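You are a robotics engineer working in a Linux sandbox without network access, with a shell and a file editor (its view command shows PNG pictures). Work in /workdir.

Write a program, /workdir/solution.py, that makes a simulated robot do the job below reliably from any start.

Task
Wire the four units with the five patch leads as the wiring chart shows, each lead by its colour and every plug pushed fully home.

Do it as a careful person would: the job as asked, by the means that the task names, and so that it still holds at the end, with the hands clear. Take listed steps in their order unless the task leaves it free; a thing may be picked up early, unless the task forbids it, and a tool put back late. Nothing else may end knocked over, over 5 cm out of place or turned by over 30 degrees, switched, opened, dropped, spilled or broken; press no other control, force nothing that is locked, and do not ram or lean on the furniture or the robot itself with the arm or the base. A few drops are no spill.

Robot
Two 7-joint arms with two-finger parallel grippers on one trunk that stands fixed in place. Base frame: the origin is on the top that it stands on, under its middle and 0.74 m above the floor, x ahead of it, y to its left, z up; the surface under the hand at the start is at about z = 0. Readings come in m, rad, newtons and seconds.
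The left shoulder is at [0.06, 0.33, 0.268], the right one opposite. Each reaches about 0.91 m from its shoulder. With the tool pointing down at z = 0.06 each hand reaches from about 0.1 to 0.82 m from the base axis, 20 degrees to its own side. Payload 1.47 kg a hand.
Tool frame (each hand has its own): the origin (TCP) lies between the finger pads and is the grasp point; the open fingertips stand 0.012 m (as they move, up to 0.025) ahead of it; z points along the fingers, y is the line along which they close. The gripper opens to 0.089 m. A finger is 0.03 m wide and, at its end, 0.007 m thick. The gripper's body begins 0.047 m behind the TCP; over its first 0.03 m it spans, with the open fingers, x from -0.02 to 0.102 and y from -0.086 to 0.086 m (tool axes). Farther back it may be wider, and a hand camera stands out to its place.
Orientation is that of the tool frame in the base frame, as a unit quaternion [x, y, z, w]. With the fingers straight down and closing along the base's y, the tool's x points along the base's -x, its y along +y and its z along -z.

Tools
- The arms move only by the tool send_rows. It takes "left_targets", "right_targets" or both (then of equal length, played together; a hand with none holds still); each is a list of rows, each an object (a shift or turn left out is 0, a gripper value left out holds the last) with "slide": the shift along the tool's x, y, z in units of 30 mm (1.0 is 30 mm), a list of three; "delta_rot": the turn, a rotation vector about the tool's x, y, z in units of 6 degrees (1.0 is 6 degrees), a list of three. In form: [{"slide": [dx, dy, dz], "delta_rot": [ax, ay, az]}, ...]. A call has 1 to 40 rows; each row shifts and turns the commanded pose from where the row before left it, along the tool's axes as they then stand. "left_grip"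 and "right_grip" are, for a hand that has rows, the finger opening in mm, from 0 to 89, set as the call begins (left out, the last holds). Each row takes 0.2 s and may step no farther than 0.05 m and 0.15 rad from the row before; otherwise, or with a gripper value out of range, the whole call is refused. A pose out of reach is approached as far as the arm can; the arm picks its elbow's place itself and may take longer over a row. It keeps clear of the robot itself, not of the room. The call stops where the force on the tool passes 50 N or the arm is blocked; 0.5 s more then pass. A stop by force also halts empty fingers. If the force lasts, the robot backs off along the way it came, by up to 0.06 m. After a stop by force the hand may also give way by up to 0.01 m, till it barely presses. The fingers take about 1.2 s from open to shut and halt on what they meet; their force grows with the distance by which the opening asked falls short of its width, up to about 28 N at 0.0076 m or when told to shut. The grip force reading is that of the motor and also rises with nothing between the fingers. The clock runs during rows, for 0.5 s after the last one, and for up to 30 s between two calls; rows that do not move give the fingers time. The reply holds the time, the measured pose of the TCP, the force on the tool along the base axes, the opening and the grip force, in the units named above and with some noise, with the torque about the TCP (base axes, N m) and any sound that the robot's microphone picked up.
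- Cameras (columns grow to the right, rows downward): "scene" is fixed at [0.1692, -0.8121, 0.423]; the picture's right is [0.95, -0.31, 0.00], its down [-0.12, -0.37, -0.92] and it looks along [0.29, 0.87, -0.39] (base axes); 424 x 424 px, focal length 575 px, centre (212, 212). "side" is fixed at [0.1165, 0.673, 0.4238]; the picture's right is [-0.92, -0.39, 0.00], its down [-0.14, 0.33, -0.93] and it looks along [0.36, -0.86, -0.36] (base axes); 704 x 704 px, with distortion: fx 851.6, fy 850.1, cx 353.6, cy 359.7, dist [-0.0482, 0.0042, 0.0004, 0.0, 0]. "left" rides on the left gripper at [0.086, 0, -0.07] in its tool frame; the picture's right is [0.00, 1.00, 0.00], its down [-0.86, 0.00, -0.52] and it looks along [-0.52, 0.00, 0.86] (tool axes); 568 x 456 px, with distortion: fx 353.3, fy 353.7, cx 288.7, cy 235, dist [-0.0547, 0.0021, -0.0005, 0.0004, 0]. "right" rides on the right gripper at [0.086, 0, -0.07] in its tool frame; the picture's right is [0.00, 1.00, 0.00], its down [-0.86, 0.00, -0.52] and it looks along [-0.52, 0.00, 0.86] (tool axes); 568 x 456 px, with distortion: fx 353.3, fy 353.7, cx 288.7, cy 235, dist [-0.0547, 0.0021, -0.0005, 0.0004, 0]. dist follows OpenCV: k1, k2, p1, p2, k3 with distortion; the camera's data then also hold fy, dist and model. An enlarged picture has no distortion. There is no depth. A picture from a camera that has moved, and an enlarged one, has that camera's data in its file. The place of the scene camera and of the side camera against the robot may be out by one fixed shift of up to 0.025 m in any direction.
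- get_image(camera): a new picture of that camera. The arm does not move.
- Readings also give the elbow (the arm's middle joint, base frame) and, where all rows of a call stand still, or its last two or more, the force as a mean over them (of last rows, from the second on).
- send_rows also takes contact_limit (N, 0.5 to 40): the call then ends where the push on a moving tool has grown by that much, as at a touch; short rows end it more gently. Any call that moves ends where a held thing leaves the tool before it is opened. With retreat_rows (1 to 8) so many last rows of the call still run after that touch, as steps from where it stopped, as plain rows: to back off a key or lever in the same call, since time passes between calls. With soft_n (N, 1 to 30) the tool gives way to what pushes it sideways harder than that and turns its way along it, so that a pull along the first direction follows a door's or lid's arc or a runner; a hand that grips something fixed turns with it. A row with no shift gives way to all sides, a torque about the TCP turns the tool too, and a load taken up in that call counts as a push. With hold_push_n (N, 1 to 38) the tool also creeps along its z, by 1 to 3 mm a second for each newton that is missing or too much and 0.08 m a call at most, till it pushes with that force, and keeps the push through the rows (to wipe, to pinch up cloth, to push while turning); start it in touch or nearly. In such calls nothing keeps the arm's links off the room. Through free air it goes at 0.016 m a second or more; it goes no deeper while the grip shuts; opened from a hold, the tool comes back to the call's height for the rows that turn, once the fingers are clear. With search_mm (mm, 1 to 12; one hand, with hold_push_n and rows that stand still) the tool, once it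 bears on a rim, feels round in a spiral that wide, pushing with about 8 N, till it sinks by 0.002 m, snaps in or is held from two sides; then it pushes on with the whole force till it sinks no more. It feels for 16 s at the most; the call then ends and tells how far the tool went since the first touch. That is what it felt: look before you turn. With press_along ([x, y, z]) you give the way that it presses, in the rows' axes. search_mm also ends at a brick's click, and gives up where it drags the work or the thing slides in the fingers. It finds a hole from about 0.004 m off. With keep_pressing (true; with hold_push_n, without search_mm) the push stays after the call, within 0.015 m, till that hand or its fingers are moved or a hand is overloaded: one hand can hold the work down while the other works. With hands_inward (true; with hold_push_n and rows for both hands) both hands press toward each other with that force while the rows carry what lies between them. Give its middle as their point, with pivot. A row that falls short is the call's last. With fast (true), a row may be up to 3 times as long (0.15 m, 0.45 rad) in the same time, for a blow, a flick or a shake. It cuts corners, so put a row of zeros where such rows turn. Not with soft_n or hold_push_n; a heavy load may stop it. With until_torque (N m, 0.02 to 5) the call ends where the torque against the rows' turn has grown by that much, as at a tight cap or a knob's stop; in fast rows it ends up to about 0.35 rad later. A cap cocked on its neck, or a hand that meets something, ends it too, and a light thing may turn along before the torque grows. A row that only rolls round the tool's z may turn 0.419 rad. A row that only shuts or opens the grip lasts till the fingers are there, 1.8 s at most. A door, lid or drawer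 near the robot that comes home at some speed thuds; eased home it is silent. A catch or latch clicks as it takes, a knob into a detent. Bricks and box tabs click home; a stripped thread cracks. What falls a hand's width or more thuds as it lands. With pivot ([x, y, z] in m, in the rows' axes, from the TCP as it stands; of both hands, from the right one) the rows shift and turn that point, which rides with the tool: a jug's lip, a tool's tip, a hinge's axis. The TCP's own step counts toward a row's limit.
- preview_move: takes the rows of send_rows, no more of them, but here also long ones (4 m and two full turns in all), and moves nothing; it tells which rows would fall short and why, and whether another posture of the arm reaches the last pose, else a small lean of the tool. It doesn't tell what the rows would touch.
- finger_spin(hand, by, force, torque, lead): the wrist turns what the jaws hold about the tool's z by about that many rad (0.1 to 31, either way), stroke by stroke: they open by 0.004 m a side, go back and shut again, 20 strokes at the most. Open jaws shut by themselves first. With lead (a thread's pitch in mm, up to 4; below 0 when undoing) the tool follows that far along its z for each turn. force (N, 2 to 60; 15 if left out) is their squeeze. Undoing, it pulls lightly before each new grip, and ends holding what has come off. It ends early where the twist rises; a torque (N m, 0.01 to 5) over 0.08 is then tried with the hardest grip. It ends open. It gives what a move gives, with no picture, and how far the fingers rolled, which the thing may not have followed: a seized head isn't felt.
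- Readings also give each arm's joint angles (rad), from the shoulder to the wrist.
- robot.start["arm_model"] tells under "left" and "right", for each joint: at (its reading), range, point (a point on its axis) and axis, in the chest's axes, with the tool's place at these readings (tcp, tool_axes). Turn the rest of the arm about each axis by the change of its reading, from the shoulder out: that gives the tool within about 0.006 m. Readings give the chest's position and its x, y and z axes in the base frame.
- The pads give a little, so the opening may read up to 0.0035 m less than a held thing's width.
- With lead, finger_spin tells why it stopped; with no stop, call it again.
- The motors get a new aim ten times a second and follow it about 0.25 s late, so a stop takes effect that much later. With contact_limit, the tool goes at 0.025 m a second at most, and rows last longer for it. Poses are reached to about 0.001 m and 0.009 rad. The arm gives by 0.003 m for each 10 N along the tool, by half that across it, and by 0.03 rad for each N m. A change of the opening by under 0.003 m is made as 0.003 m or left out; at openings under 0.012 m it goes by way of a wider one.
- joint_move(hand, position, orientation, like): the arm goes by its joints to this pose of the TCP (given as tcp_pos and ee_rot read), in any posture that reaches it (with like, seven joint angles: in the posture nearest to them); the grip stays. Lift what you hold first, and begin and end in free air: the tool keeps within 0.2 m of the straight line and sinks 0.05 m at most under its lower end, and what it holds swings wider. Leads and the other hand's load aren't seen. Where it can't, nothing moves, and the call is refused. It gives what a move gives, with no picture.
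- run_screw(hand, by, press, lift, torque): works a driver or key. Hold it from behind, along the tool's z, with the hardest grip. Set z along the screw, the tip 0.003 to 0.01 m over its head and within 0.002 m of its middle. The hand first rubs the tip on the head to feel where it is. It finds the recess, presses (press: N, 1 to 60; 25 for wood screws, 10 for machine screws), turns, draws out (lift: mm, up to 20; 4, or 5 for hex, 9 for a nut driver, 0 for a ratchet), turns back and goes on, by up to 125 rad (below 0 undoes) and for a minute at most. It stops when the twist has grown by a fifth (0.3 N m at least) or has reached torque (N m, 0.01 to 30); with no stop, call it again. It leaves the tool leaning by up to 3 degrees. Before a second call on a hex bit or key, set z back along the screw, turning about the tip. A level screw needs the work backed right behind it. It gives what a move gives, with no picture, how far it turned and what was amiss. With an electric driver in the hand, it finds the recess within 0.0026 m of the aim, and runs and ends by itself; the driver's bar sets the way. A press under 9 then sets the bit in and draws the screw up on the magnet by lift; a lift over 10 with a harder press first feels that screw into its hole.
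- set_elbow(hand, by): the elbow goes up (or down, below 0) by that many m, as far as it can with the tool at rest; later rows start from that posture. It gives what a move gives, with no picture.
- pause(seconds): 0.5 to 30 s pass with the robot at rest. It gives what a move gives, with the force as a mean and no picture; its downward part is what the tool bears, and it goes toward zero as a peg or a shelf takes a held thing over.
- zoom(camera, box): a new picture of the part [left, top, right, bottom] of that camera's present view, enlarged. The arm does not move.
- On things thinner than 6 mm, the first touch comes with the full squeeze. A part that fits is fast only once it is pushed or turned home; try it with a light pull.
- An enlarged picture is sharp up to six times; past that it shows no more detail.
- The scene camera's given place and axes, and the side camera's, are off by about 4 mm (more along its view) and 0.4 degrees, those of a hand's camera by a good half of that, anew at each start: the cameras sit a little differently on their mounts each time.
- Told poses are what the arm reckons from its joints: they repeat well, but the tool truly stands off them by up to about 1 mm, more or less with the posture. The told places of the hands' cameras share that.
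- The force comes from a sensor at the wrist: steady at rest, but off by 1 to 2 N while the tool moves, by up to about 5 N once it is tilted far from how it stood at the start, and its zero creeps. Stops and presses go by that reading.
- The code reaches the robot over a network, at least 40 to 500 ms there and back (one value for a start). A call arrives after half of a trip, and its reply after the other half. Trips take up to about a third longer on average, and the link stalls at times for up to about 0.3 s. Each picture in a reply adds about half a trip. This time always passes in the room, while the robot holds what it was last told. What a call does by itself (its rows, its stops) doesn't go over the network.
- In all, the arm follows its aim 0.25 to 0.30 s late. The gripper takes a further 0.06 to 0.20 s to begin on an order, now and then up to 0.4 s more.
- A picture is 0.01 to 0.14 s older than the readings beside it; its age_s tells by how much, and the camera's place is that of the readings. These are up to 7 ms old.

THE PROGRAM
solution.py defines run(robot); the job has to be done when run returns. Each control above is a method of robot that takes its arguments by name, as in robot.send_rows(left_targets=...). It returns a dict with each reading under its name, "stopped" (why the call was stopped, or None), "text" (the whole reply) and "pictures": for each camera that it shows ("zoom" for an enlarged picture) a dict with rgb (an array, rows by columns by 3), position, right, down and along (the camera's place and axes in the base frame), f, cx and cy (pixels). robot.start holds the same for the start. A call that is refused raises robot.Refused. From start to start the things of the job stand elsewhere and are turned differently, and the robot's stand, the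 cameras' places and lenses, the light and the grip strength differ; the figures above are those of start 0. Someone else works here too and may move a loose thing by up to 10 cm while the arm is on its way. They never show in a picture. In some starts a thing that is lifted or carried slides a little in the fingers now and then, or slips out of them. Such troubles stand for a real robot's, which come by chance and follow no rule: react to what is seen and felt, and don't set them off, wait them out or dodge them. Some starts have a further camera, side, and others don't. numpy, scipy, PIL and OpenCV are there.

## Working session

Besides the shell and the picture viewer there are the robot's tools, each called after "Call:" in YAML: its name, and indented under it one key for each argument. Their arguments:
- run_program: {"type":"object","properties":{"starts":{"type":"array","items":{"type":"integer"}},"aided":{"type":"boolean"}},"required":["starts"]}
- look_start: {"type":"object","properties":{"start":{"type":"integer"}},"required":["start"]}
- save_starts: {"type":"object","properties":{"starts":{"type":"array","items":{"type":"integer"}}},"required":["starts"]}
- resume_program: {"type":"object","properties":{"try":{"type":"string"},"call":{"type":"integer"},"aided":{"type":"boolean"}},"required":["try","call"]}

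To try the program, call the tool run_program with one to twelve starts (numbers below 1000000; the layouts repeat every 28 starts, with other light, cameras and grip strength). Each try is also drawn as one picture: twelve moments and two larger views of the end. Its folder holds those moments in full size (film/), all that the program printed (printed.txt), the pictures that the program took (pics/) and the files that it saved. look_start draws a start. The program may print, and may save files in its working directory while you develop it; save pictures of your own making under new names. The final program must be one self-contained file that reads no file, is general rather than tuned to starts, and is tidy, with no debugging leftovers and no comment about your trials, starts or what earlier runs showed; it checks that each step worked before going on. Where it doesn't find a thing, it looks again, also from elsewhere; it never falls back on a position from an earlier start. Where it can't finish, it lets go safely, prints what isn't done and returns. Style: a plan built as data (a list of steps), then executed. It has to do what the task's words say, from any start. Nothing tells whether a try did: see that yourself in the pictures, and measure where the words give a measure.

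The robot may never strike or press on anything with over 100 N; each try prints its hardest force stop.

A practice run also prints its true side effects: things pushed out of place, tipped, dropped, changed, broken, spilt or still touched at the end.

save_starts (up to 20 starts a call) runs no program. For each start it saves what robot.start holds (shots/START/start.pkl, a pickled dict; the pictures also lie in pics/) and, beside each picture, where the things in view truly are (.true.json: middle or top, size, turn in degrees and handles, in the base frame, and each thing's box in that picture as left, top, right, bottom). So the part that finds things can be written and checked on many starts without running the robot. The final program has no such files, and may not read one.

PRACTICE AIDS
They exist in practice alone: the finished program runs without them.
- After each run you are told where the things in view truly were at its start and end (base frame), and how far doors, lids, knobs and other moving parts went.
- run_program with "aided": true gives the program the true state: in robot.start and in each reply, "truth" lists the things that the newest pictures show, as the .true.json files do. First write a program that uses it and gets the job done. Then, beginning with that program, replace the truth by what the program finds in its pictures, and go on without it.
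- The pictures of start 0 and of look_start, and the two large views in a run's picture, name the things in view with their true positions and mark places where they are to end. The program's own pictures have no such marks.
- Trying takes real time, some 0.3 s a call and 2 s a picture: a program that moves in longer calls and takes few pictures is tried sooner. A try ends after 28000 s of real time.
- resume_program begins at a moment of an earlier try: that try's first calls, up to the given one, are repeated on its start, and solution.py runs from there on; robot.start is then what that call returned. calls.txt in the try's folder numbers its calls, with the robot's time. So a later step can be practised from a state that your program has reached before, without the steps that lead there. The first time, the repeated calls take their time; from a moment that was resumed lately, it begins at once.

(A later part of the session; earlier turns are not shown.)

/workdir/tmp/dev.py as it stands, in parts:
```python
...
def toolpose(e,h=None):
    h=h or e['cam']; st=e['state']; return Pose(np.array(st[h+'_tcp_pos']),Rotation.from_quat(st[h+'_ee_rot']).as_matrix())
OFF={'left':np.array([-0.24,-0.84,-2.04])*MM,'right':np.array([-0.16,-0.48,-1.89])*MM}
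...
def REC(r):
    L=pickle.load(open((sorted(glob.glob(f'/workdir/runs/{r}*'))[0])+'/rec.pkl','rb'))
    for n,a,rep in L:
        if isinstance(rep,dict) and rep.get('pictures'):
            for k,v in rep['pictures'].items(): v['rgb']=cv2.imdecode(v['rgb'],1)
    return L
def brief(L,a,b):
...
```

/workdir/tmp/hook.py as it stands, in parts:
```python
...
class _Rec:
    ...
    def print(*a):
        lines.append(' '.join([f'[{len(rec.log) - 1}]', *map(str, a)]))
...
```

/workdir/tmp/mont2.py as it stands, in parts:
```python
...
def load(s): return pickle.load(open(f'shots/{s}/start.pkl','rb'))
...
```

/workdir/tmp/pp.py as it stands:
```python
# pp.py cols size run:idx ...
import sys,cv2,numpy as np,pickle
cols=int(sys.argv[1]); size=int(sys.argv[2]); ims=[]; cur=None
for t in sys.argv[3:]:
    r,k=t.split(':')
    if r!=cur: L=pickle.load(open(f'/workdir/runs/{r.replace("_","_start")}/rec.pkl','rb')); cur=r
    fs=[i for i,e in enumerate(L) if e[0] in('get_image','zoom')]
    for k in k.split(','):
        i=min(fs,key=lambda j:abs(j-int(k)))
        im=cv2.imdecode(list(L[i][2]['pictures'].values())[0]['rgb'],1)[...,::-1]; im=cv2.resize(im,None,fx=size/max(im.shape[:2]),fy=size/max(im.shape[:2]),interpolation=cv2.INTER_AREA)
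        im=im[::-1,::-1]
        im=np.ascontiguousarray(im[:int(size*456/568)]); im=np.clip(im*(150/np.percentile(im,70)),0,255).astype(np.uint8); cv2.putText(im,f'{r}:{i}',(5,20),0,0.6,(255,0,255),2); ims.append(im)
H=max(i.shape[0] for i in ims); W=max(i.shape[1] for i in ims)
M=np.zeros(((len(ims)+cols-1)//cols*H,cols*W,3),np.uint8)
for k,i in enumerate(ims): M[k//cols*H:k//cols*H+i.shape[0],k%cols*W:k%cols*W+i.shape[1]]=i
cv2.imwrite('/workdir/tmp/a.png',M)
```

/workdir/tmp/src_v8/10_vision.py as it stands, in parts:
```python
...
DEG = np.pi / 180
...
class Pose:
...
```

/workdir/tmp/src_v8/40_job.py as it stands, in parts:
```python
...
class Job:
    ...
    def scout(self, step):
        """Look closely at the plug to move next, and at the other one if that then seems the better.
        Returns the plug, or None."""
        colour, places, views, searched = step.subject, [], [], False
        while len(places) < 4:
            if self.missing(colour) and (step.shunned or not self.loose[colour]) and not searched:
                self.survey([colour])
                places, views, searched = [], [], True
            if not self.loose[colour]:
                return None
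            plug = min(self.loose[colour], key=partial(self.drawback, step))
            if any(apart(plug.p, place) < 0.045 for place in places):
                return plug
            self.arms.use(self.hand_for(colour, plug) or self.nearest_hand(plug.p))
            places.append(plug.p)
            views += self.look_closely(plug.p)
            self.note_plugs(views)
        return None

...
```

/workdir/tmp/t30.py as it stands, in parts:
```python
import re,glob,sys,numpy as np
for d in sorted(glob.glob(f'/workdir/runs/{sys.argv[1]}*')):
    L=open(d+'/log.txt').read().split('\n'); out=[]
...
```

```bash
cd /workdir && p(){ awk -v a=$2 -v b=$3 '{n=substr($1,2,length($1)-2)+0} n>=a&&n<=b' runs/029_start$1/log.txt | grep -v " loose " | cut -c1-135; echo; }; p 160 250 270; python3 - <<'EOF'
exec(open('/workdir/tmp/dev.py').read())
L=REC('029_start160'); brief(L,262,281)
L=REC('029_start166'); brief(L,198,198); brief(L,208,208); brief(L,218,218); brief(L,230,230); brief(L,283,286); brief(L,333,344)
L=REC('029_start140'); brief(L,47,47)
L=REC('029_start162'); brief(L,227,227)
EOF
python3 tmp/pp.py 4 400 029_140:46 029_162:226 029_166:197,205,215,309,323,332 029_160:262,281 029_161:105 029_166:345
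```

```text
[251] take blue [ 358.7 -325.     5.7] -42 pitch 1 again [ 0.9 -0.3  0. ] 1.00
[251]   grasp [6.0, 22.0, 1.5] entry [0, 0]  0.00
[253]   shut 14.0 [-0.1 -0.1 -0.1]
[256]   bulge 168 [-72.7 -10.5 -50. ]
[256]   landing 1.0 [ 251. -145.    7.] 0.20 clutter 0.00
[260] aim [-6.2 -0.  19.5] pitch -0.6 ring [-1.4  0.6  0. ] 0.34
[262]   entered 3.2 [-10.8   0.4  -0.5] [-0.4 -0.2 -0.2] stopped in row 7 (
[263]   pushed 21 left 3.0 [ 0.   0.2 -3.9] None stopped in row 13 
[267]   pushed 26 left 2.7 [ 2.4  0.7 -5.2] None stopped in row 9 (
[270]   pushed 31 left -3.7 [-0.7  0.  -0.2] None stopped in row 15 

262 658.2 {'right_targets': 7, 'contact_limit': 7} [ 430.3 -239.    55.1] yaw 0.2 tilt -0.7 F [-0.9, 0.0, -0.3] w 14.0  stopped in row 7 (right hand): the force on the tool changed by as muc
263 661.4 {'right_targets': 16, 'contact_limit': np.float64(20.598903854745682)} [ 438.1 -239.2   53.5] yaw 0.3 tilt -1.3 F [-0.5, 0.4, -4.0] w 14.0  stopped in row 13 (right hand): the force on the tool changed by as mu
264 662.5 {'right_targets': 2} [ 438.1 -239.1   53.5] yaw 0.2 tilt -1.3 F [-5.6, -1.3, 1.6] w 14.0  
265 663.5 {'right_targets': 2} [ 437.2 -239.4   53.3] yaw 0.3 tilt -1.0 F [0.3, 0.9, -5.4] w 14.0  
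266 664.6 {'right_targets': 2} [ 437.  -239.4   53.2] yaw 0.2 tilt -0.9 F [-1.5, 0.2, -0.6] w 14.0  
267 667.0 {'right_targets': 13, 'contact_limit': np.float64(25.000015186219812)} [ 438.4 -239.    51.7] yaw 0.3 tilt -1.8 F [1.9, 0.9, -5.3] w 14.0  stopped in row 9 (right hand): the force on the tool changed by as muc
268 668.0 {'right_targets': 2} [ 438.2 -239.    51.4] yaw 0.3 tilt -1.3 F [-3.3, -1.0, 1.6] w 14.0  
269 669.0 {'right_targets': 2} [ 438.2 -239.    51.4] yaw 0.3 tilt -1.1 F [1.0, 0.3, -0.7] w 14.0  
270 673.0 {'right_targets': 15, 'contact_limit': np.float64(32.5005283305414)} [ 444.8 -239.2   48.3] yaw 0.5 tilt -2.1 F [-1.2, 0.2, -0.3] w 14.0  stopped in row 15 (right hand): the force on the tool changed by as mu
271 674.2 {'right_targets': 3} [ 444.8 -239.2   48.3] yaw 0.5 tilt -2.2 F [-9.5, -0.7, 5.0] w 14.0  
272 675.2 {'right_targets': 2} [ 444.8 -239.2   48.4] yaw 0.5 tilt -2.2 F [-7.9, -0.1, 1.6] w 14.0  
273 676.3 {'right_targets': 2} [ 444.8 -239.2   48.4] yaw 0.5 tilt -2.3 F [-8.4, 0.8, -0.9] w 14.0  
274 677.4 {'right_targets': 2} [ 444.8 -239.2   48.4] yaw 0.5 tilt -2.3 F [-12.2, -0.8, 1.9] w 14.0  
275 678.6 {'right_targets': 3} [ 444.7 -239.2   48.4] yaw 0.5 tilt -2.3 F [-6.1, 0.6, -2.1] w 14.0  
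276 679.6 {'right_targets': 2} [ 444.7 -239.2   48.4] yaw 0.5 tilt -2.3 F [-2.6, 1.7, -2.9] w 14.0  
277 680.7 {'right_targets': 2} [ 444.7 -239.2   48.4] yaw 0.5 tilt -2.3 F [-2.8, 1.8, -2.8] w 14.0  
278 681.7 {'right_targets': 2} [ 444.7 -239.2   48.4] yaw 0.5 tilt -2.3 F [-3.2, -1.2, 0.4] w 14.0  
279 685.6 {'right_targets': 16} [ 414.9 -239.    47.9] yaw 0.5 tilt -2.1 F [-0.3, 0.4, -0.1] w 14.0  
280 692.3 {'right_targets': 10, 'contact_limit': 5} [ 338.4 -240.4  110. ] yaw 0.1 tilt -0.0 F [-0.5, 0.1, -0.4] w 14.0  
281 get_image {'camera': 'right'}
198 445.9 {'right_targets': 16, 'contact_limit': 5, 'right_grip': 22.0} [336.6   8.3  31.7] yaw 13.8 tilt 0.0 F [-0.7, -0.2, 0.5] w 22.0  stopped in row 16 (right hand): the force on the tool changed by as mu
208 467.9 {'right_targets': 4, 'contact_limit': 5} [351.3 -18.1  31.7] yaw 20.3 tilt 0.1 F [-0.8, -0.4, 0.5] w 22.0  stopped in row 4 (right hand): the force on the tool changed by as muc
218 490.5 {'right_targets': 4, 'contact_limit': 5} [351.1 -18.4  31.6] yaw 20.5 tilt 0.0 F [-0.8, -0.4, 0.0] w 22.0  stopped in row 4 (right hand): the force on the tool changed by as muc
230 514.3 {'right_targets': 15, 'contact_limit': 5, 'right_grip': 22.0} [335.4   8.5  31.9] yaw 13.9 tilt -0.1 F [-1.3, -0.4, -0.1] w 22.0  
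283 647.7 {'left_targets': 1, 'left_grip': 0.0} [401.2 238.7  26.2] yaw 23.2 tilt 0.3 F [0.0, -0.5, 1.0] w 14.1  
284 651.1 {'left_targets': 10, 'contact_limit': 5} [383.3 231.   86.4] yaw 23.2 tilt 0.3 F [-0.9, -0.5, 0.9] w 0.0  stopped in row 6 (left hand): the held thing left the tool; the comman
285 657.1 {'left_targets': 4, 'contact_limit': 3} [383.  231.4 220.4] yaw 23.2 tilt 0.3 F [0.1, -0.2, 0.1] w 0.0  
286 658.9 {'left_targets': 6} [270.2 380.5 249.4] yaw -0.0 tilt 0.2 F [-0.2, -0.8, 0.8] w 0.0  
333 789.9 {'left_targets': 4, 'contact_limit': 5} [423.5  21.8  53.5] yaw 0.5 tilt -6.7 F [-0.1, -0.4, 0.4] w 14.1  
334 791.9 {'left_targets': 7, 'contact_limit': 7} [430.5  20.3  54.5] yaw 0.4 tilt -6.8 F [-4.3, 0.3, 1.7] w 14.1  
335 796.3 {'left_targets': 3, 'hold_push_n': 12, 'search_mm': 5, 'press_along': [-0.9930343538592467, 0.002652774018620939, -0.11779530909741162]} [438.1  20.1  51.9] yaw 0.4 tilt -8.0 F [-0.6, -0.6, 0.8] w 14.1  stopped in row 3 (left hand): it sank and bears again, or is held from
336 798.7 {'left_targets': 11, 'contact_limit': np.float64(20.497946143106)} [438.6  20.1  51.8] yaw 0.2 tilt -8.4 F [-0.3, -0.2, 0.1] w 14.1  stopped in row 9 (left hand): the force on the tool changed by as much
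337 802.1 {'left_targets': 13, 'contact_limit': np.float64(25.802091747472925)} [443.   20.2  50.6] yaw -0.0 tilt -8.6 F [0.3, -0.9, -1.8] w 14.1  stopped in row 13 (left hand): the force on the tool changed by as muc
338 803.3 {'left_targets': 3} [443.   20.2  50.6] yaw 0.4 tilt -8.6 F [-6.5, 1.6, 0.5] w 14.1  
339 804.3 {'left_targets': 2} [443.   20.2  50.6] yaw 0.3 tilt -8.6 F [-9.0, 1.7, 1.5] w 14.1  
340 805.2 {'left_targets': 2} [443.   20.3  50.6] yaw 0.1 tilt -8.6 F [-9.1, 0.3, 0.9] w 14.1  
341 806.4 {'left_targets': 3} [443.   20.3  50.6] yaw 0.1 tilt -8.6 F [-4.8, -1.7, -1.0] w 14.1  
342 807.4 {'left_targets': 2} [443.   20.3  50.6] yaw 0.3 tilt -8.6 F [-2.4, -1.6, -1.9] w 14.1  
343 811.2 {'left_targets': 16} [414.   20.7  51.1] yaw 0.5 tilt -8.4 F [0.4, 0.0, 0.7] w 14.1  
344 817.6 {'left_targets': 9, 'contact_limit': 5} [336.7  20.1 109.7] yaw 0.0 tilt 0.1 F [0.0, -0.3, 0.7] w 14.1  
47 92.5 {'left_targets': 16, 'contact_limit': 5, 'left_grip': 22.0} [ 360.  -120.8   28.9] yaw -32.2 tilt 0.3 F [0.4, 0.7, 1.9] w 22.3  stopped in row 16 (left hand): the force on the tool changed by as muc
227 550.1 {'left_targets': 17, 'contact_limit': 5, 'left_grip': 17.5} [336.2  85.5  35.5] yaw -44.9 tilt 5.7 F [-0.7, -0.4, 0.0] w 17.2  stopped in row 15 (left hand): the force on the tool changed by as muc
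```

View /workdir/tmp/a.png

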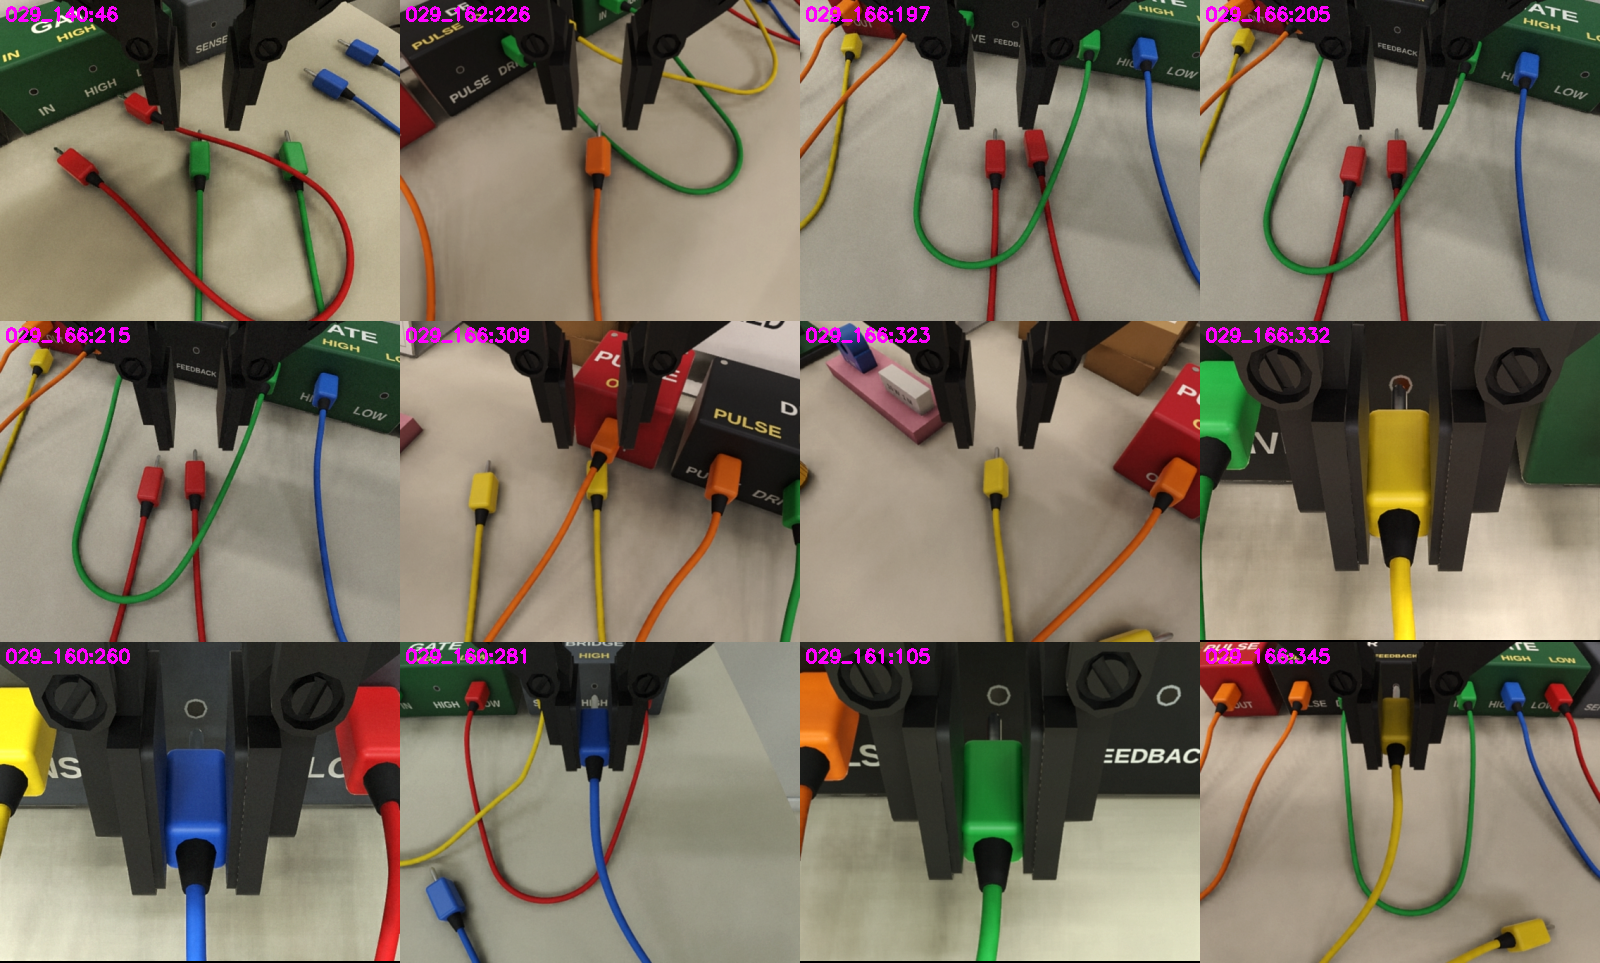

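```bash
cd /workdir && cat > tmp/t62.py <<'EOF'
exec(open('/workdir/tmp/dev.py').read())
import collections
C=collections.Counter()
for d in sorted(glob.glob(f'/workdir/runs/{sys.argv[1]}*')):
    T=open(d+'/log.txt').read().split('\n'); L=None
    for i,l in enumerate(T):
        if ' entered ' in l:
            blk=[]
            for x in T[i+1:]:
                if not re.search('pushed|searched|leant',x): break
                blk.append(x)
            n=sum('pushed' in x for x in blk); s=any('searched' in x for x in blk); C[n,s]+=1
            if n>1 or s:
                if L is None: L=pickle.load(open(d+'/rec.pkl','rb'))
                out=[]
                for x in [l]+[b for b in blk if 'leant' not in b]:
                    k=int(x[1:x.index(']')]); h='left' if 'left_targets' in L[k][1] else 'right'; r=L[k][2]
                    P=Pose(np.array(r[h+'_tcp_pos']),Rotation.from_quat(r[h+'_ee_rot']).as_matrix())
                    out.append(f"{x.split()[1][0]} x{P.p[0]*1000:.1f} z{P.p[2]*1000:.1f} t{P.tilt/DEG:.1f} Fz{r[h+'_ft_force'][2]}{' SNAP' if 'snap' in x else ''}")
                print(d[-3:],l.split()[0],h[0],' | '.join(out))
print(C)
EOF
python3 tmp/t62.py 029; grep -h "pushed 21" runs/029_start141/log.txt | cut -c1-80; python3 - <<'EOF'
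exec(open('/workdir/tmp/dev.py').read())
L=REC('029_start141'); brief(L,60,68); print(L[63][2]['text'][-900:])
EOF
```

```text
140 [238] l e x424.9 z56.3 t-0.7 Fz1.1 | s x433.2 z57.7 t-2.2 Fz0.7 | p x433.7 z57.7 t-2.5 Fz0.3 | p x438.6 z56.9 t-2.9 Fz-3.1 SNAP
141 [80] l e x431.1 z56.1 t-0.7 Fz0.8 | s x438.9 z57.1 t-3.4 Fz0.1 | p x439.2 z57.0 t-4.1 Fz-0.4 | p x444.6 z55.7 t-3.9 Fz-5.7 SNAP
141 [185] l e x431.1 z55.8 t-0.9 Fz-0.1 | s x438.9 z56.7 t-2.1 Fz0.3 | p x442.1 z56.4 t-2.4 Fz-3.6 | p x444.6 z54.6 t-2.8 Fz-0.2 SNAP
141 [239] l e x430.0 z56.3 t-0.6 Fz0.7 | s x438.1 z57.3 t-2.1 Fz0.4 | p x442.8 z56.6 t-2.4 Fz-1.1 SNAP
144 [284] l e x426.1 z57.5 t-0.1 Fz-0.3 | p x435.0 z55.5 t-0.8 Fz-2.8 | p x435.9 z55.4 t-0.7 Fz-6.7 | p x441.1 z53.9 t-1.3 Fz8.8 SNAP
160 [262] r e x430.3 z55.1 t-0.7 Fz-0.3 | p x438.1 z53.5 t-1.3 Fz-4.0 | p x438.4 z51.7 t-1.8 Fz-5.3 | p x444.8 z48.3 t-2.1 Fz-0.3
166 [240] r e x431.1 z61.5 t-4.0 Fz0.1 | s x439.4 z62.7 t-5.3 Fz0.0 | p x439.9 z62.5 t-5.6 Fz-0.7 | p x444.2 z62.0 t-5.5 Fz-3.6 SNAP
166 [334] l e x430.5 z54.5 t-6.8 Fz1.7 | s x438.1 z51.9 t-8.0 Fz0.8 | p x438.6 z51.8 t-8.4 Fz0.1 | p x443.0 z50.6 t-8.6 Fz-1.8
166 [367] r e x430.0 z56.0 t1.6 Fz-0.3 | s x438.0 z57.0 t0.1 Fz-0.3 | p x438.2 z57.0 t-0.4 Fz-0.6 | p x444.1 z55.4 t-0.9 Fz-3.6 SNAP
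Counter({(1, False): 113, (2, True): 6, (3, False): 2, (1, True): 1})
[58]   pushed 21 left -2.1 [-1.1 -0.2 -0.2] snap stopped in row 15 
[82]   pushed 21 left 3.1 [-1.4  0.6 -0.1] None stopped in row 9 (
[113]   pushed 21 left -1.2 [-0.9  0.  -0.6] snap stopped in row 14 
[136]   pushed 21 left -1.4 [-1.3 -0.2 -0.3] snap stopped in row 14 
[162]   pushed 21 left -0.8 [-1.1  0.4 -0.1] snap stopped in row 14 
[187]   pushed 21 left 1.0 [ 4.5 -1.5 -3.5] None stopped in row 9 (
[216]   pushed 21 left -0.6 [-1.  -0.2  0.3] snap stopped in row 13 
[241]   pushed 21 left -0.5 [-0.2 -0.1 -0.9] snap stopped in row 12 
[268]   pushed 21 left -2.5 [-0.5 -0.2 -0.6] snap stopped in row 15 
[294]   pushed 21 left -1.5 [ 0.1  0.9 -3.3] snap stopped in row 14 
60 133.5 {'right_targets': 2} [ 441.2 -239.6   54.7] yaw -0.2 tilt -0.8 F [-7.6, 0.1, 0.3] w 14.0  
61 134.5 {'right_targets': 2} [ 441.3 -239.6   54.7] yaw -0.1 tilt -0.9 F [-10.2, 0.3, 1.5] w 14.0  
62 135.8 {'right_targets': 3} [ 441.3 -239.7   54.7] yaw -0.1 tilt -0.8 F [-4.1, 1.9, -3.3] w 14.0  
63 136.8 {'right_targets': 2} [ 441.2 -239.6   54.6] yaw -0.1 tilt -0.6 F [-2.5, 1.2, -1.9] w 14.0  
64 137.8 {'right_targets': 1, 'right_grip': 22.0} [ 442.7 -239.7   55.8] yaw -0.1 tilt -0.2 F [0.1, -0.1, 0.0] w 22.0  
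65 139.8 {'right_targets': 7, 'right_grip': 22.0} [ 476.8 -238.7  124.4] yaw -0.2 tilt -15.2 F [-0.3, -0.1, 0.2] w 22.0  
66 get_image {'camera': 'right'}
67 142.8 {'right_targets': 9} [ 270.5 -380.8  249.3] yaw -0.3 tilt 0.5 F [0.2, -0.1, 0.3] w 22.0  
68 146.0 {'left_targets': 13, 'left_grip': 22.0} [371.  -23.  124.8] yaw 0.0 tilt -15.1 F [0.1, 0.0, 0.0] w 22.4  
time_s: 136.8
left_tcp_pos: [0.271, 0.3802, 0.2502]
left_ee_rot: [0.002, 1.0, -0.001, -0.001]
left_ft_force: [-0.1, 0.2, -0.3]
left_moment: [-0.04, 0.0, -0.01]
left_width: 0.0889
left_finger_force: 0.0
left_joint angles: [-2.114, 1.442, 2.463, 2.618, -0.702, 1.85, -2.449]
left_elbow: [-0.0588, 0.5911, 0.3459]
right_tcp_pos: [0.4412, -0.2396, 0.0546]
right_ee_rot: [0.001, 1.0, -0.003, -0.005]
right_ft_force: [-2.5, 1.2, -1.9]
right_moment: [0.03, 0.17, 0.05]
right_width: 0.014
right_finger_force: 24.1
right_joint angles: [-1.251, 0.901, 1.497, 2.423, -1.126, 1.052, -2.117]
right_elbow: [0.183, -0.5339, 0.447]
right joints allow a turn about the tool's z of: [5.76, -1.047]
chest position: [0.0002, 0.0001, 0.268]
chest axes: [[1.0, 0.0, 0.0], [0.0, 1.0, 0.0], [0.0, 0.0, 1.0]]
```

```bash
cd /workdir && cat build.sh && wc -l src/*.py && cat src/10_vision.py
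```

```text
#!/bin/bash
# build.sh dev [extra.py] | final
cd /workdir
if [ "$1" = final ]; then cat src/*.py | grep -v '#DBG' > solution.py; else cat src/*.py $2 tmp/hook.py > solution.py; fi
python3 -c "import ast;ast.parse(open('solution.py').read())" && wc -l solution.py
  293 src/10_vision.py
  341 src/20_find.py
  164 src/30_arms.py
  143 src/35_grasp.py
  590 src/40_job.py
   52 src/90_main.py
 1583 total
"""Wire the four units with the five patch leads as the wiring chart shows.

The hands' cameras find the sockets, read the chart and find the plugs. From these a plan is built, one
step for each lead. Each plug is taken from above, measured in the fingers, pushed home and checked.
"""
import copy
import itertools
from collections import Counter, deque
from dataclasses import dataclass, field, replace
from functools import partial

import cv2
import numpy as np
from scipy.ndimage import gaussian_filter1d, map_coordinates
from scipy.optimize import least_squares
from scipy.signal import find_peaks
from scipy.spatial.transform import Rotation

MM = 1e-3
DEG = np.pi / 180
UP = np.array([0.0, 0.0, 1.0])
SIDE = {"left": 1, "right": -1}

# The labels of pixels: a lead's colour (by its hue in degrees), dark, plain or hidden.
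HUES = {"red": (-14, 10), "orange": (15, 36), "yellow": (44, 66), "green": (115, 160), "blue": (205, 240)}
COLOURS = list(HUES)
DARK = len(COLOURS)
PLAIN = DARK + 1
HIDDEN = -1

# A lead. A plug's frame lies in the middle of its body, with x along the pin.
BODY_HALF = np.array([13.0, 7.0, 7.0]) * MM
BODY_ROUND = 2.5 * MM
BODY_DIAGONAL = 19.5 * MM
PIN_LENGTH = 14 * MM
BOOT_END = -23 * MM
BOOT_RADII = (4.45 * MM, 2.8 * MM)
CORD_RADIUS = 2 * MM
CORD_LENGTH = 0.36

# The units.
SOCKET_HEIGHT = 36 * MM
RING_RADIUS = 2.5 * MM
UNIT_HEIGHT = 58 * MM
UNIT_DEPTH = 75 * MM
UNIT_MARGIN = 31 * MM

# The gripper, in the tool frame.
CAMERA_MOUNT = np.array([0.0854, 0.0, -0.0696])
CAMERA_AXES = np.array([[0.0, 1.0, 0.0], [-0.8561, 0.0, -0.5168], [-0.5168, 0.0, 0.8561]])
FINGER_HALF = 15 * MM
OPEN_TIP = 11.3 * MM
SHUT_TIP = 25.2 * MM


class Trouble(Exception):
    """A step did not work."""


# ---------------------------------------------------------------- geometry

def unit(v):
    return v / np.linalg.norm(v, axis=-1, keepdims=True)


def wrap(angle):
    return (angle + np.pi) % (2 * np.pi) - np.pi


def turn(axis, angle):
    return Rotation.from_euler(axis, angle).as_matrix()


def heading(yaw):
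    return np.stack([np.cos(yaw), np.sin(yaw), np.zeros_like(yaw)], -1)


def grid(*axes):
    return np.stack(np.meshgrid(*axes, indexing="ij"), -1).reshape(-1, len(axes))


def apart(a, b):
    """The level distance between points."""
    return np.linalg.norm((np.asarray(a) - b)[..., :2], axis=-1)


@dataclass(eq=False)
class Pose:
    p: np.ndarray
    R: np.ndarray

    def __matmul__(self, other):
        return Pose(self.p + self.R @ other.p, self.R @ other.R)

    def inverse(self):
        return Pose(-self.R.T @ self.p, self.R.T)

    def apply(self, points):
        return np.asarray(points) @ self.R.T + self.p

    def shifted(self, shift):
        return Pose(self.p + shift, self.R)

    def at_height(self, z):
        return self.shifted((z - self.p[2]) * UP)

    def level(self):
        return level_pose(self.p, self.yaw)

    def nudged(self, change):
        """This pose, shifted and turned along its own axes."""
        return self @ Pose(np.asarray(change[:3], float), Rotation.from_rotvec(change[3:]).as_matrix())

    @property
    def yaw(self):
        return np.arctan2(-self.R[0, 1], self.R[1, 1])

    @property
    def tilt(self):
        """Of a tool: how far its fingers lean forward."""
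        return np.arctan2(self.R[:, 2] @ heading(self.yaw), -self.R[2, 2])


def level_pose(p, yaw):
    return Pose(np.array(p, float), turn("z", yaw))


def tool_pose(p, yaw=0.0, tilt=0.0):
    """The tool pointing down with its camera behind it, headed along yaw, its fingers leaning forward by tilt."""
    return Pose(np.array(p, float), turn("z", yaw) @ turn("y", np.pi - tilt))


def body_points():
    around = np.unique(unit(grid(*[np.linspace(0, 1, 3)] * 3)[1:]).round(6), axis=0)
    corner = BODY_HALF - BODY_ROUND + BODY_ROUND * around
    return np.vstack([corner * signs for signs in itertools.product((-1, 1), repeat=3)])


def ring_points(x, radius, count=16):
    angle = np.arange(count) * 2 * np.pi / count
    return np.c_[np.full(count, x), radius * np.cos(angle), radius * np.sin(angle)]


BODY = body_points()
ROLLED_BODY = BODY @ turn("x", 45 * DEG)
BOOT = np.vstack([ring_points(-BODY_HALF[0], BOOT_RADII[0]), ring_points(BOOT_END, BOOT_RADII[1])])
PIN_TIP = np.array([BODY_HALF[0] + PIN_LENGTH, 0, 0])


# ---------------------------------------------------------------- pictures

def table_colour(rgb):
    pixels = rgb.reshape(-1, 3)[::7].astype(np.float32)
    high, low = pixels.max(1), pixels.min(1)
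    pale = (high - low < 0.36 * high) & (high > 0.5 * np.percentile(high, 95))
    return np.median(pixels[pale] if pale.any() else pixels, axis=0) + 1e-3


def sample(image, pixels):
    if image.ndim == 3:
        return np.stack([sample(image[..., channel], pixels) for channel in range(3)], -1)
    return map_coordinates(image, [pixels[..., 1], pixels[..., 0]], order=1, mode="nearest")


def disc(radius):
    return cv2.getStructuringElement(cv2.MORPH_ELLIPSE, (2 * radius + 1,) * 2)


class View:
    """A picture from a hand's camera, balanced on the table's colour, with a label for each pixel."""

    def __init__(self, picture, tcp, mount, white=None):
        u, _, vt = np.linalg.svd(np.array([picture[axis] for axis in ("right", "down", "along")], float))
        self.R = u @ vt
        self.tool = Pose(np.array(tcp, float), self.R.T @ CAMERA_AXES)
        self.p = self.tool.apply(mount)
        self.f = np.array([picture["f"], picture.get("fy", picture["f"])], float)
        self.centre = np.array([picture["cx"], picture["cy"]], float)
        self.dist = np.array(picture.get("dist", np.zeros(5)), float)
        self.white = table_colour(picture["rgb"]) if white is None else white
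        self.rgb = cv2.GaussianBlur((picture["rgb"] / self.white).astype(np.float32), (0, 0), 0.6)
        hue, saturation, self.value = cv2.split(cv2.cvtColor(self.rgb, cv2.COLOR_RGB2HSV))
        self.paleness = self.rgb.min(2)
        hue = (hue + 60) % 360 - 60
        vivid = (saturation > 0.42) & (self.value * saturation > 0.17)
        self.labels = np.where(self.value < 0.42, DARK, PLAIN).astype(np.int8)
        for index, (low, high) in enumerate(HUES.values()):
            self.labels[vivid & (hue > low) & (hue < high)] = index

    def project(self, points):
        local = (np.asarray(points) - self.p) @ self.R.T
        xy = np.clip(local[..., :2] / np.maximum(local[..., 2:], 1e-3), -1.5, 1.5)
        x, y = xy[..., 0], xy[..., 1]
        k1, k2, p1, p2, k3 = self.dist
        r2 = x * x + y * y
        radial = 1 + r2 * (k1 + r2 * (k2 + r2 * k3))
        bent = np.stack([x * radial + 2 * p1 * x * y + p2 * (r2 + 2 * x * x),
                         y * radial + p1 * (r2 + 2 * y * y) + 2 * p2 * x * y], -1)
        return bent * self.f + self.centre

    def back_project(self, pixels, z):
        """The points at this height that these pixels show."""
        matrix = np.array([[self.f[0], 0, self.centre[0]], [0, self.f[1], self.centre[1]], [0, 0, 1]])
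        xy = cv2.undistortPoints(np.asarray(pixels, float).reshape(-1, 1, 2), matrix, self.dist)[:, 0]
        rays = np.c_[xy, np.ones(len(xy))] @ self.R
        return self.p + rays * (z - self.p[2]) / np.minimum(rays[:, 2:], -1e-3)

    def scale(self, point):
        """Pixels per metre at that point."""
        return self.f[0] / max((point - self.p) @ self.R[2], 0.01)

    def label_of(self, pixels):
        u, v = np.rint(pixels[..., 0]).astype(int), np.rint(pixels[..., 1]).astype(int)
        height, width = self.labels.shape
        inside = (u >= 0) & (u < width) & (v >= 0) & (v < height)
        return np.where(inside, self.labels[np.clip(v, 0, height - 1), np.clip(u, 0, width - 1)], HIDDEN)

    def label_at(self, points):
        return self.label_of(self.project(points))

    def mask(self, colour):
        """The pixels of this colour, without the thin fringes where two other colours meet."""
        return cv2.morphologyEx((self.labels == COLOURS.index(colour)).astype(np.uint8), cv2.MORPH_OPEN, disc(1))

    def without(self, pixels):
        view = copy.copy(self)
        view.labels = np.where(pixels, HIDDEN, self.labels).astype(np.int8)
        return view

    def only(self, colour):
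        """This view without what the other leads cover."""
        others = cv2.dilate(sum(self.mask(other) for other in COLOURS if other != colour), disc(1))
        return self.without((others > 0) & (self.labels != COLOURS.index(colour)))

    def hull(self, points):
        return cv2.convexHull(self.project(points).astype(np.float32))

    def covered(self, points):
        """The pixels that the convex solid with these corners covers."""
        corners = np.rint(self.hull(points)).astype(np.int32)
        return cv2.fillConvexPoly(np.zeros(self.labels.shape, np.uint8), corners, 1) > 0

    def hide(self, points):
        self.labels[self.covered(points)] = HIDDEN

    def hide_fingers(self, opening):
        tip = SHUT_TIP if opening < 0.06 else OPEN_TIP + 2 * MM
        across = (-FINGER_HALF - MM, FINGER_HALF + MM)
        for side in (-1, 1):
            pad = grid(across, side * (opening / 2 + np.array([-MM, 15 * MM])), (tip + MM, tip - 42 * MM))
            link = grid(across, side * (opening / 2 + np.array([0, 55 * MM])), [tip - 70 * MM])
            self.hide(self.tool.apply(pad))
            self.hide(self.tool.apply(np.vstack([pad[1::2], link])))


def share(views, points, labels, unseen=0.0):
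    """The part of these points (along the last axis but one) that shows any of the labels, where they are seen."""
    found = np.array([view.label_at(points) for view in views])
    seen = (found != HIDDEN).sum((0, -1))
    return np.where(seen > points.shape[-2] / 2, np.isin(found, labels).sum((0, -1)) / np.maximum(seen, 1), unseen)


def find_mount(pictures, opening):
    """Where a camera truly sits on its gripper, from the outlines of the open fingers in its pictures; or None."""
    picture = dict(pictures[0], rgb=np.max([each["rgb"] for each in pictures], axis=0))
    picture.update(zip(("right", "down", "along"), CAMERA_AXES))
    view = View(picture, np.zeros(3), CAMERA_MOUNT)
    marks = []
    for side in (-1, 1):
        y = side * opening / 2
        marks += [([x, y, OPEN_TIP], [1, 0, 0], [0, 0, 1]) for x in np.linspace(-9, 10, 12) * MM]
        marks += [([-FINGER_HALF, y, z], [0, 0, 1], [-1, 0, 0]) for z in np.linspace(-18, 6, 16) * MM]
        marks += [([FINGER_HALF, y + side * out, OPEN_TIP], [0, 1, 0], [1, 0, 1])
                  for out in np.linspace(3.4, 5.6, 6) * MM]
    points, along, outward = (np.array(column, float) for column in zip(*marks))
    shift = np.zeros(3)
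    for reach in (24, 8, 3):
        pixels = view.project(points - shift)
        normals = unit(view.project(points - shift + along * MM) - pixels)[:, ::-1] * [-1, 1]
        normals *= np.sign(((view.project(points - shift + outward * MM) - pixels) * normals).sum(1))[:, None]
        lines = pixels[:, None] + np.arange(-reach - 3, reach + 3.1, 0.25)[:, None] * normals[:, None]
        profiles = sample(view.value, lines)
        on_finger = np.maximum.accumulate(profiles, 1)[:, :-22] < 0.42
        rise = gaussian_filter1d(profiles, 3, axis=1, order=1)[:, 11:-11] * on_finger
        found = rise.max(1) > 0.012
        if found.mean() < 0.5:
            return None
        edges = lines[np.arange(len(lines)), rise.argmax(1) + 11]
        fit = least_squares(lambda x: ((view.project(points - x * MM) - edges) * normals).sum(1)[found],
                            shift / MM, loss="cauchy", f_scale=0.5)
        shift = fit.x * MM
    return CAMERA_MOUNT + shift if np.median(abs(fit.fun)) < 0.7 else None
```

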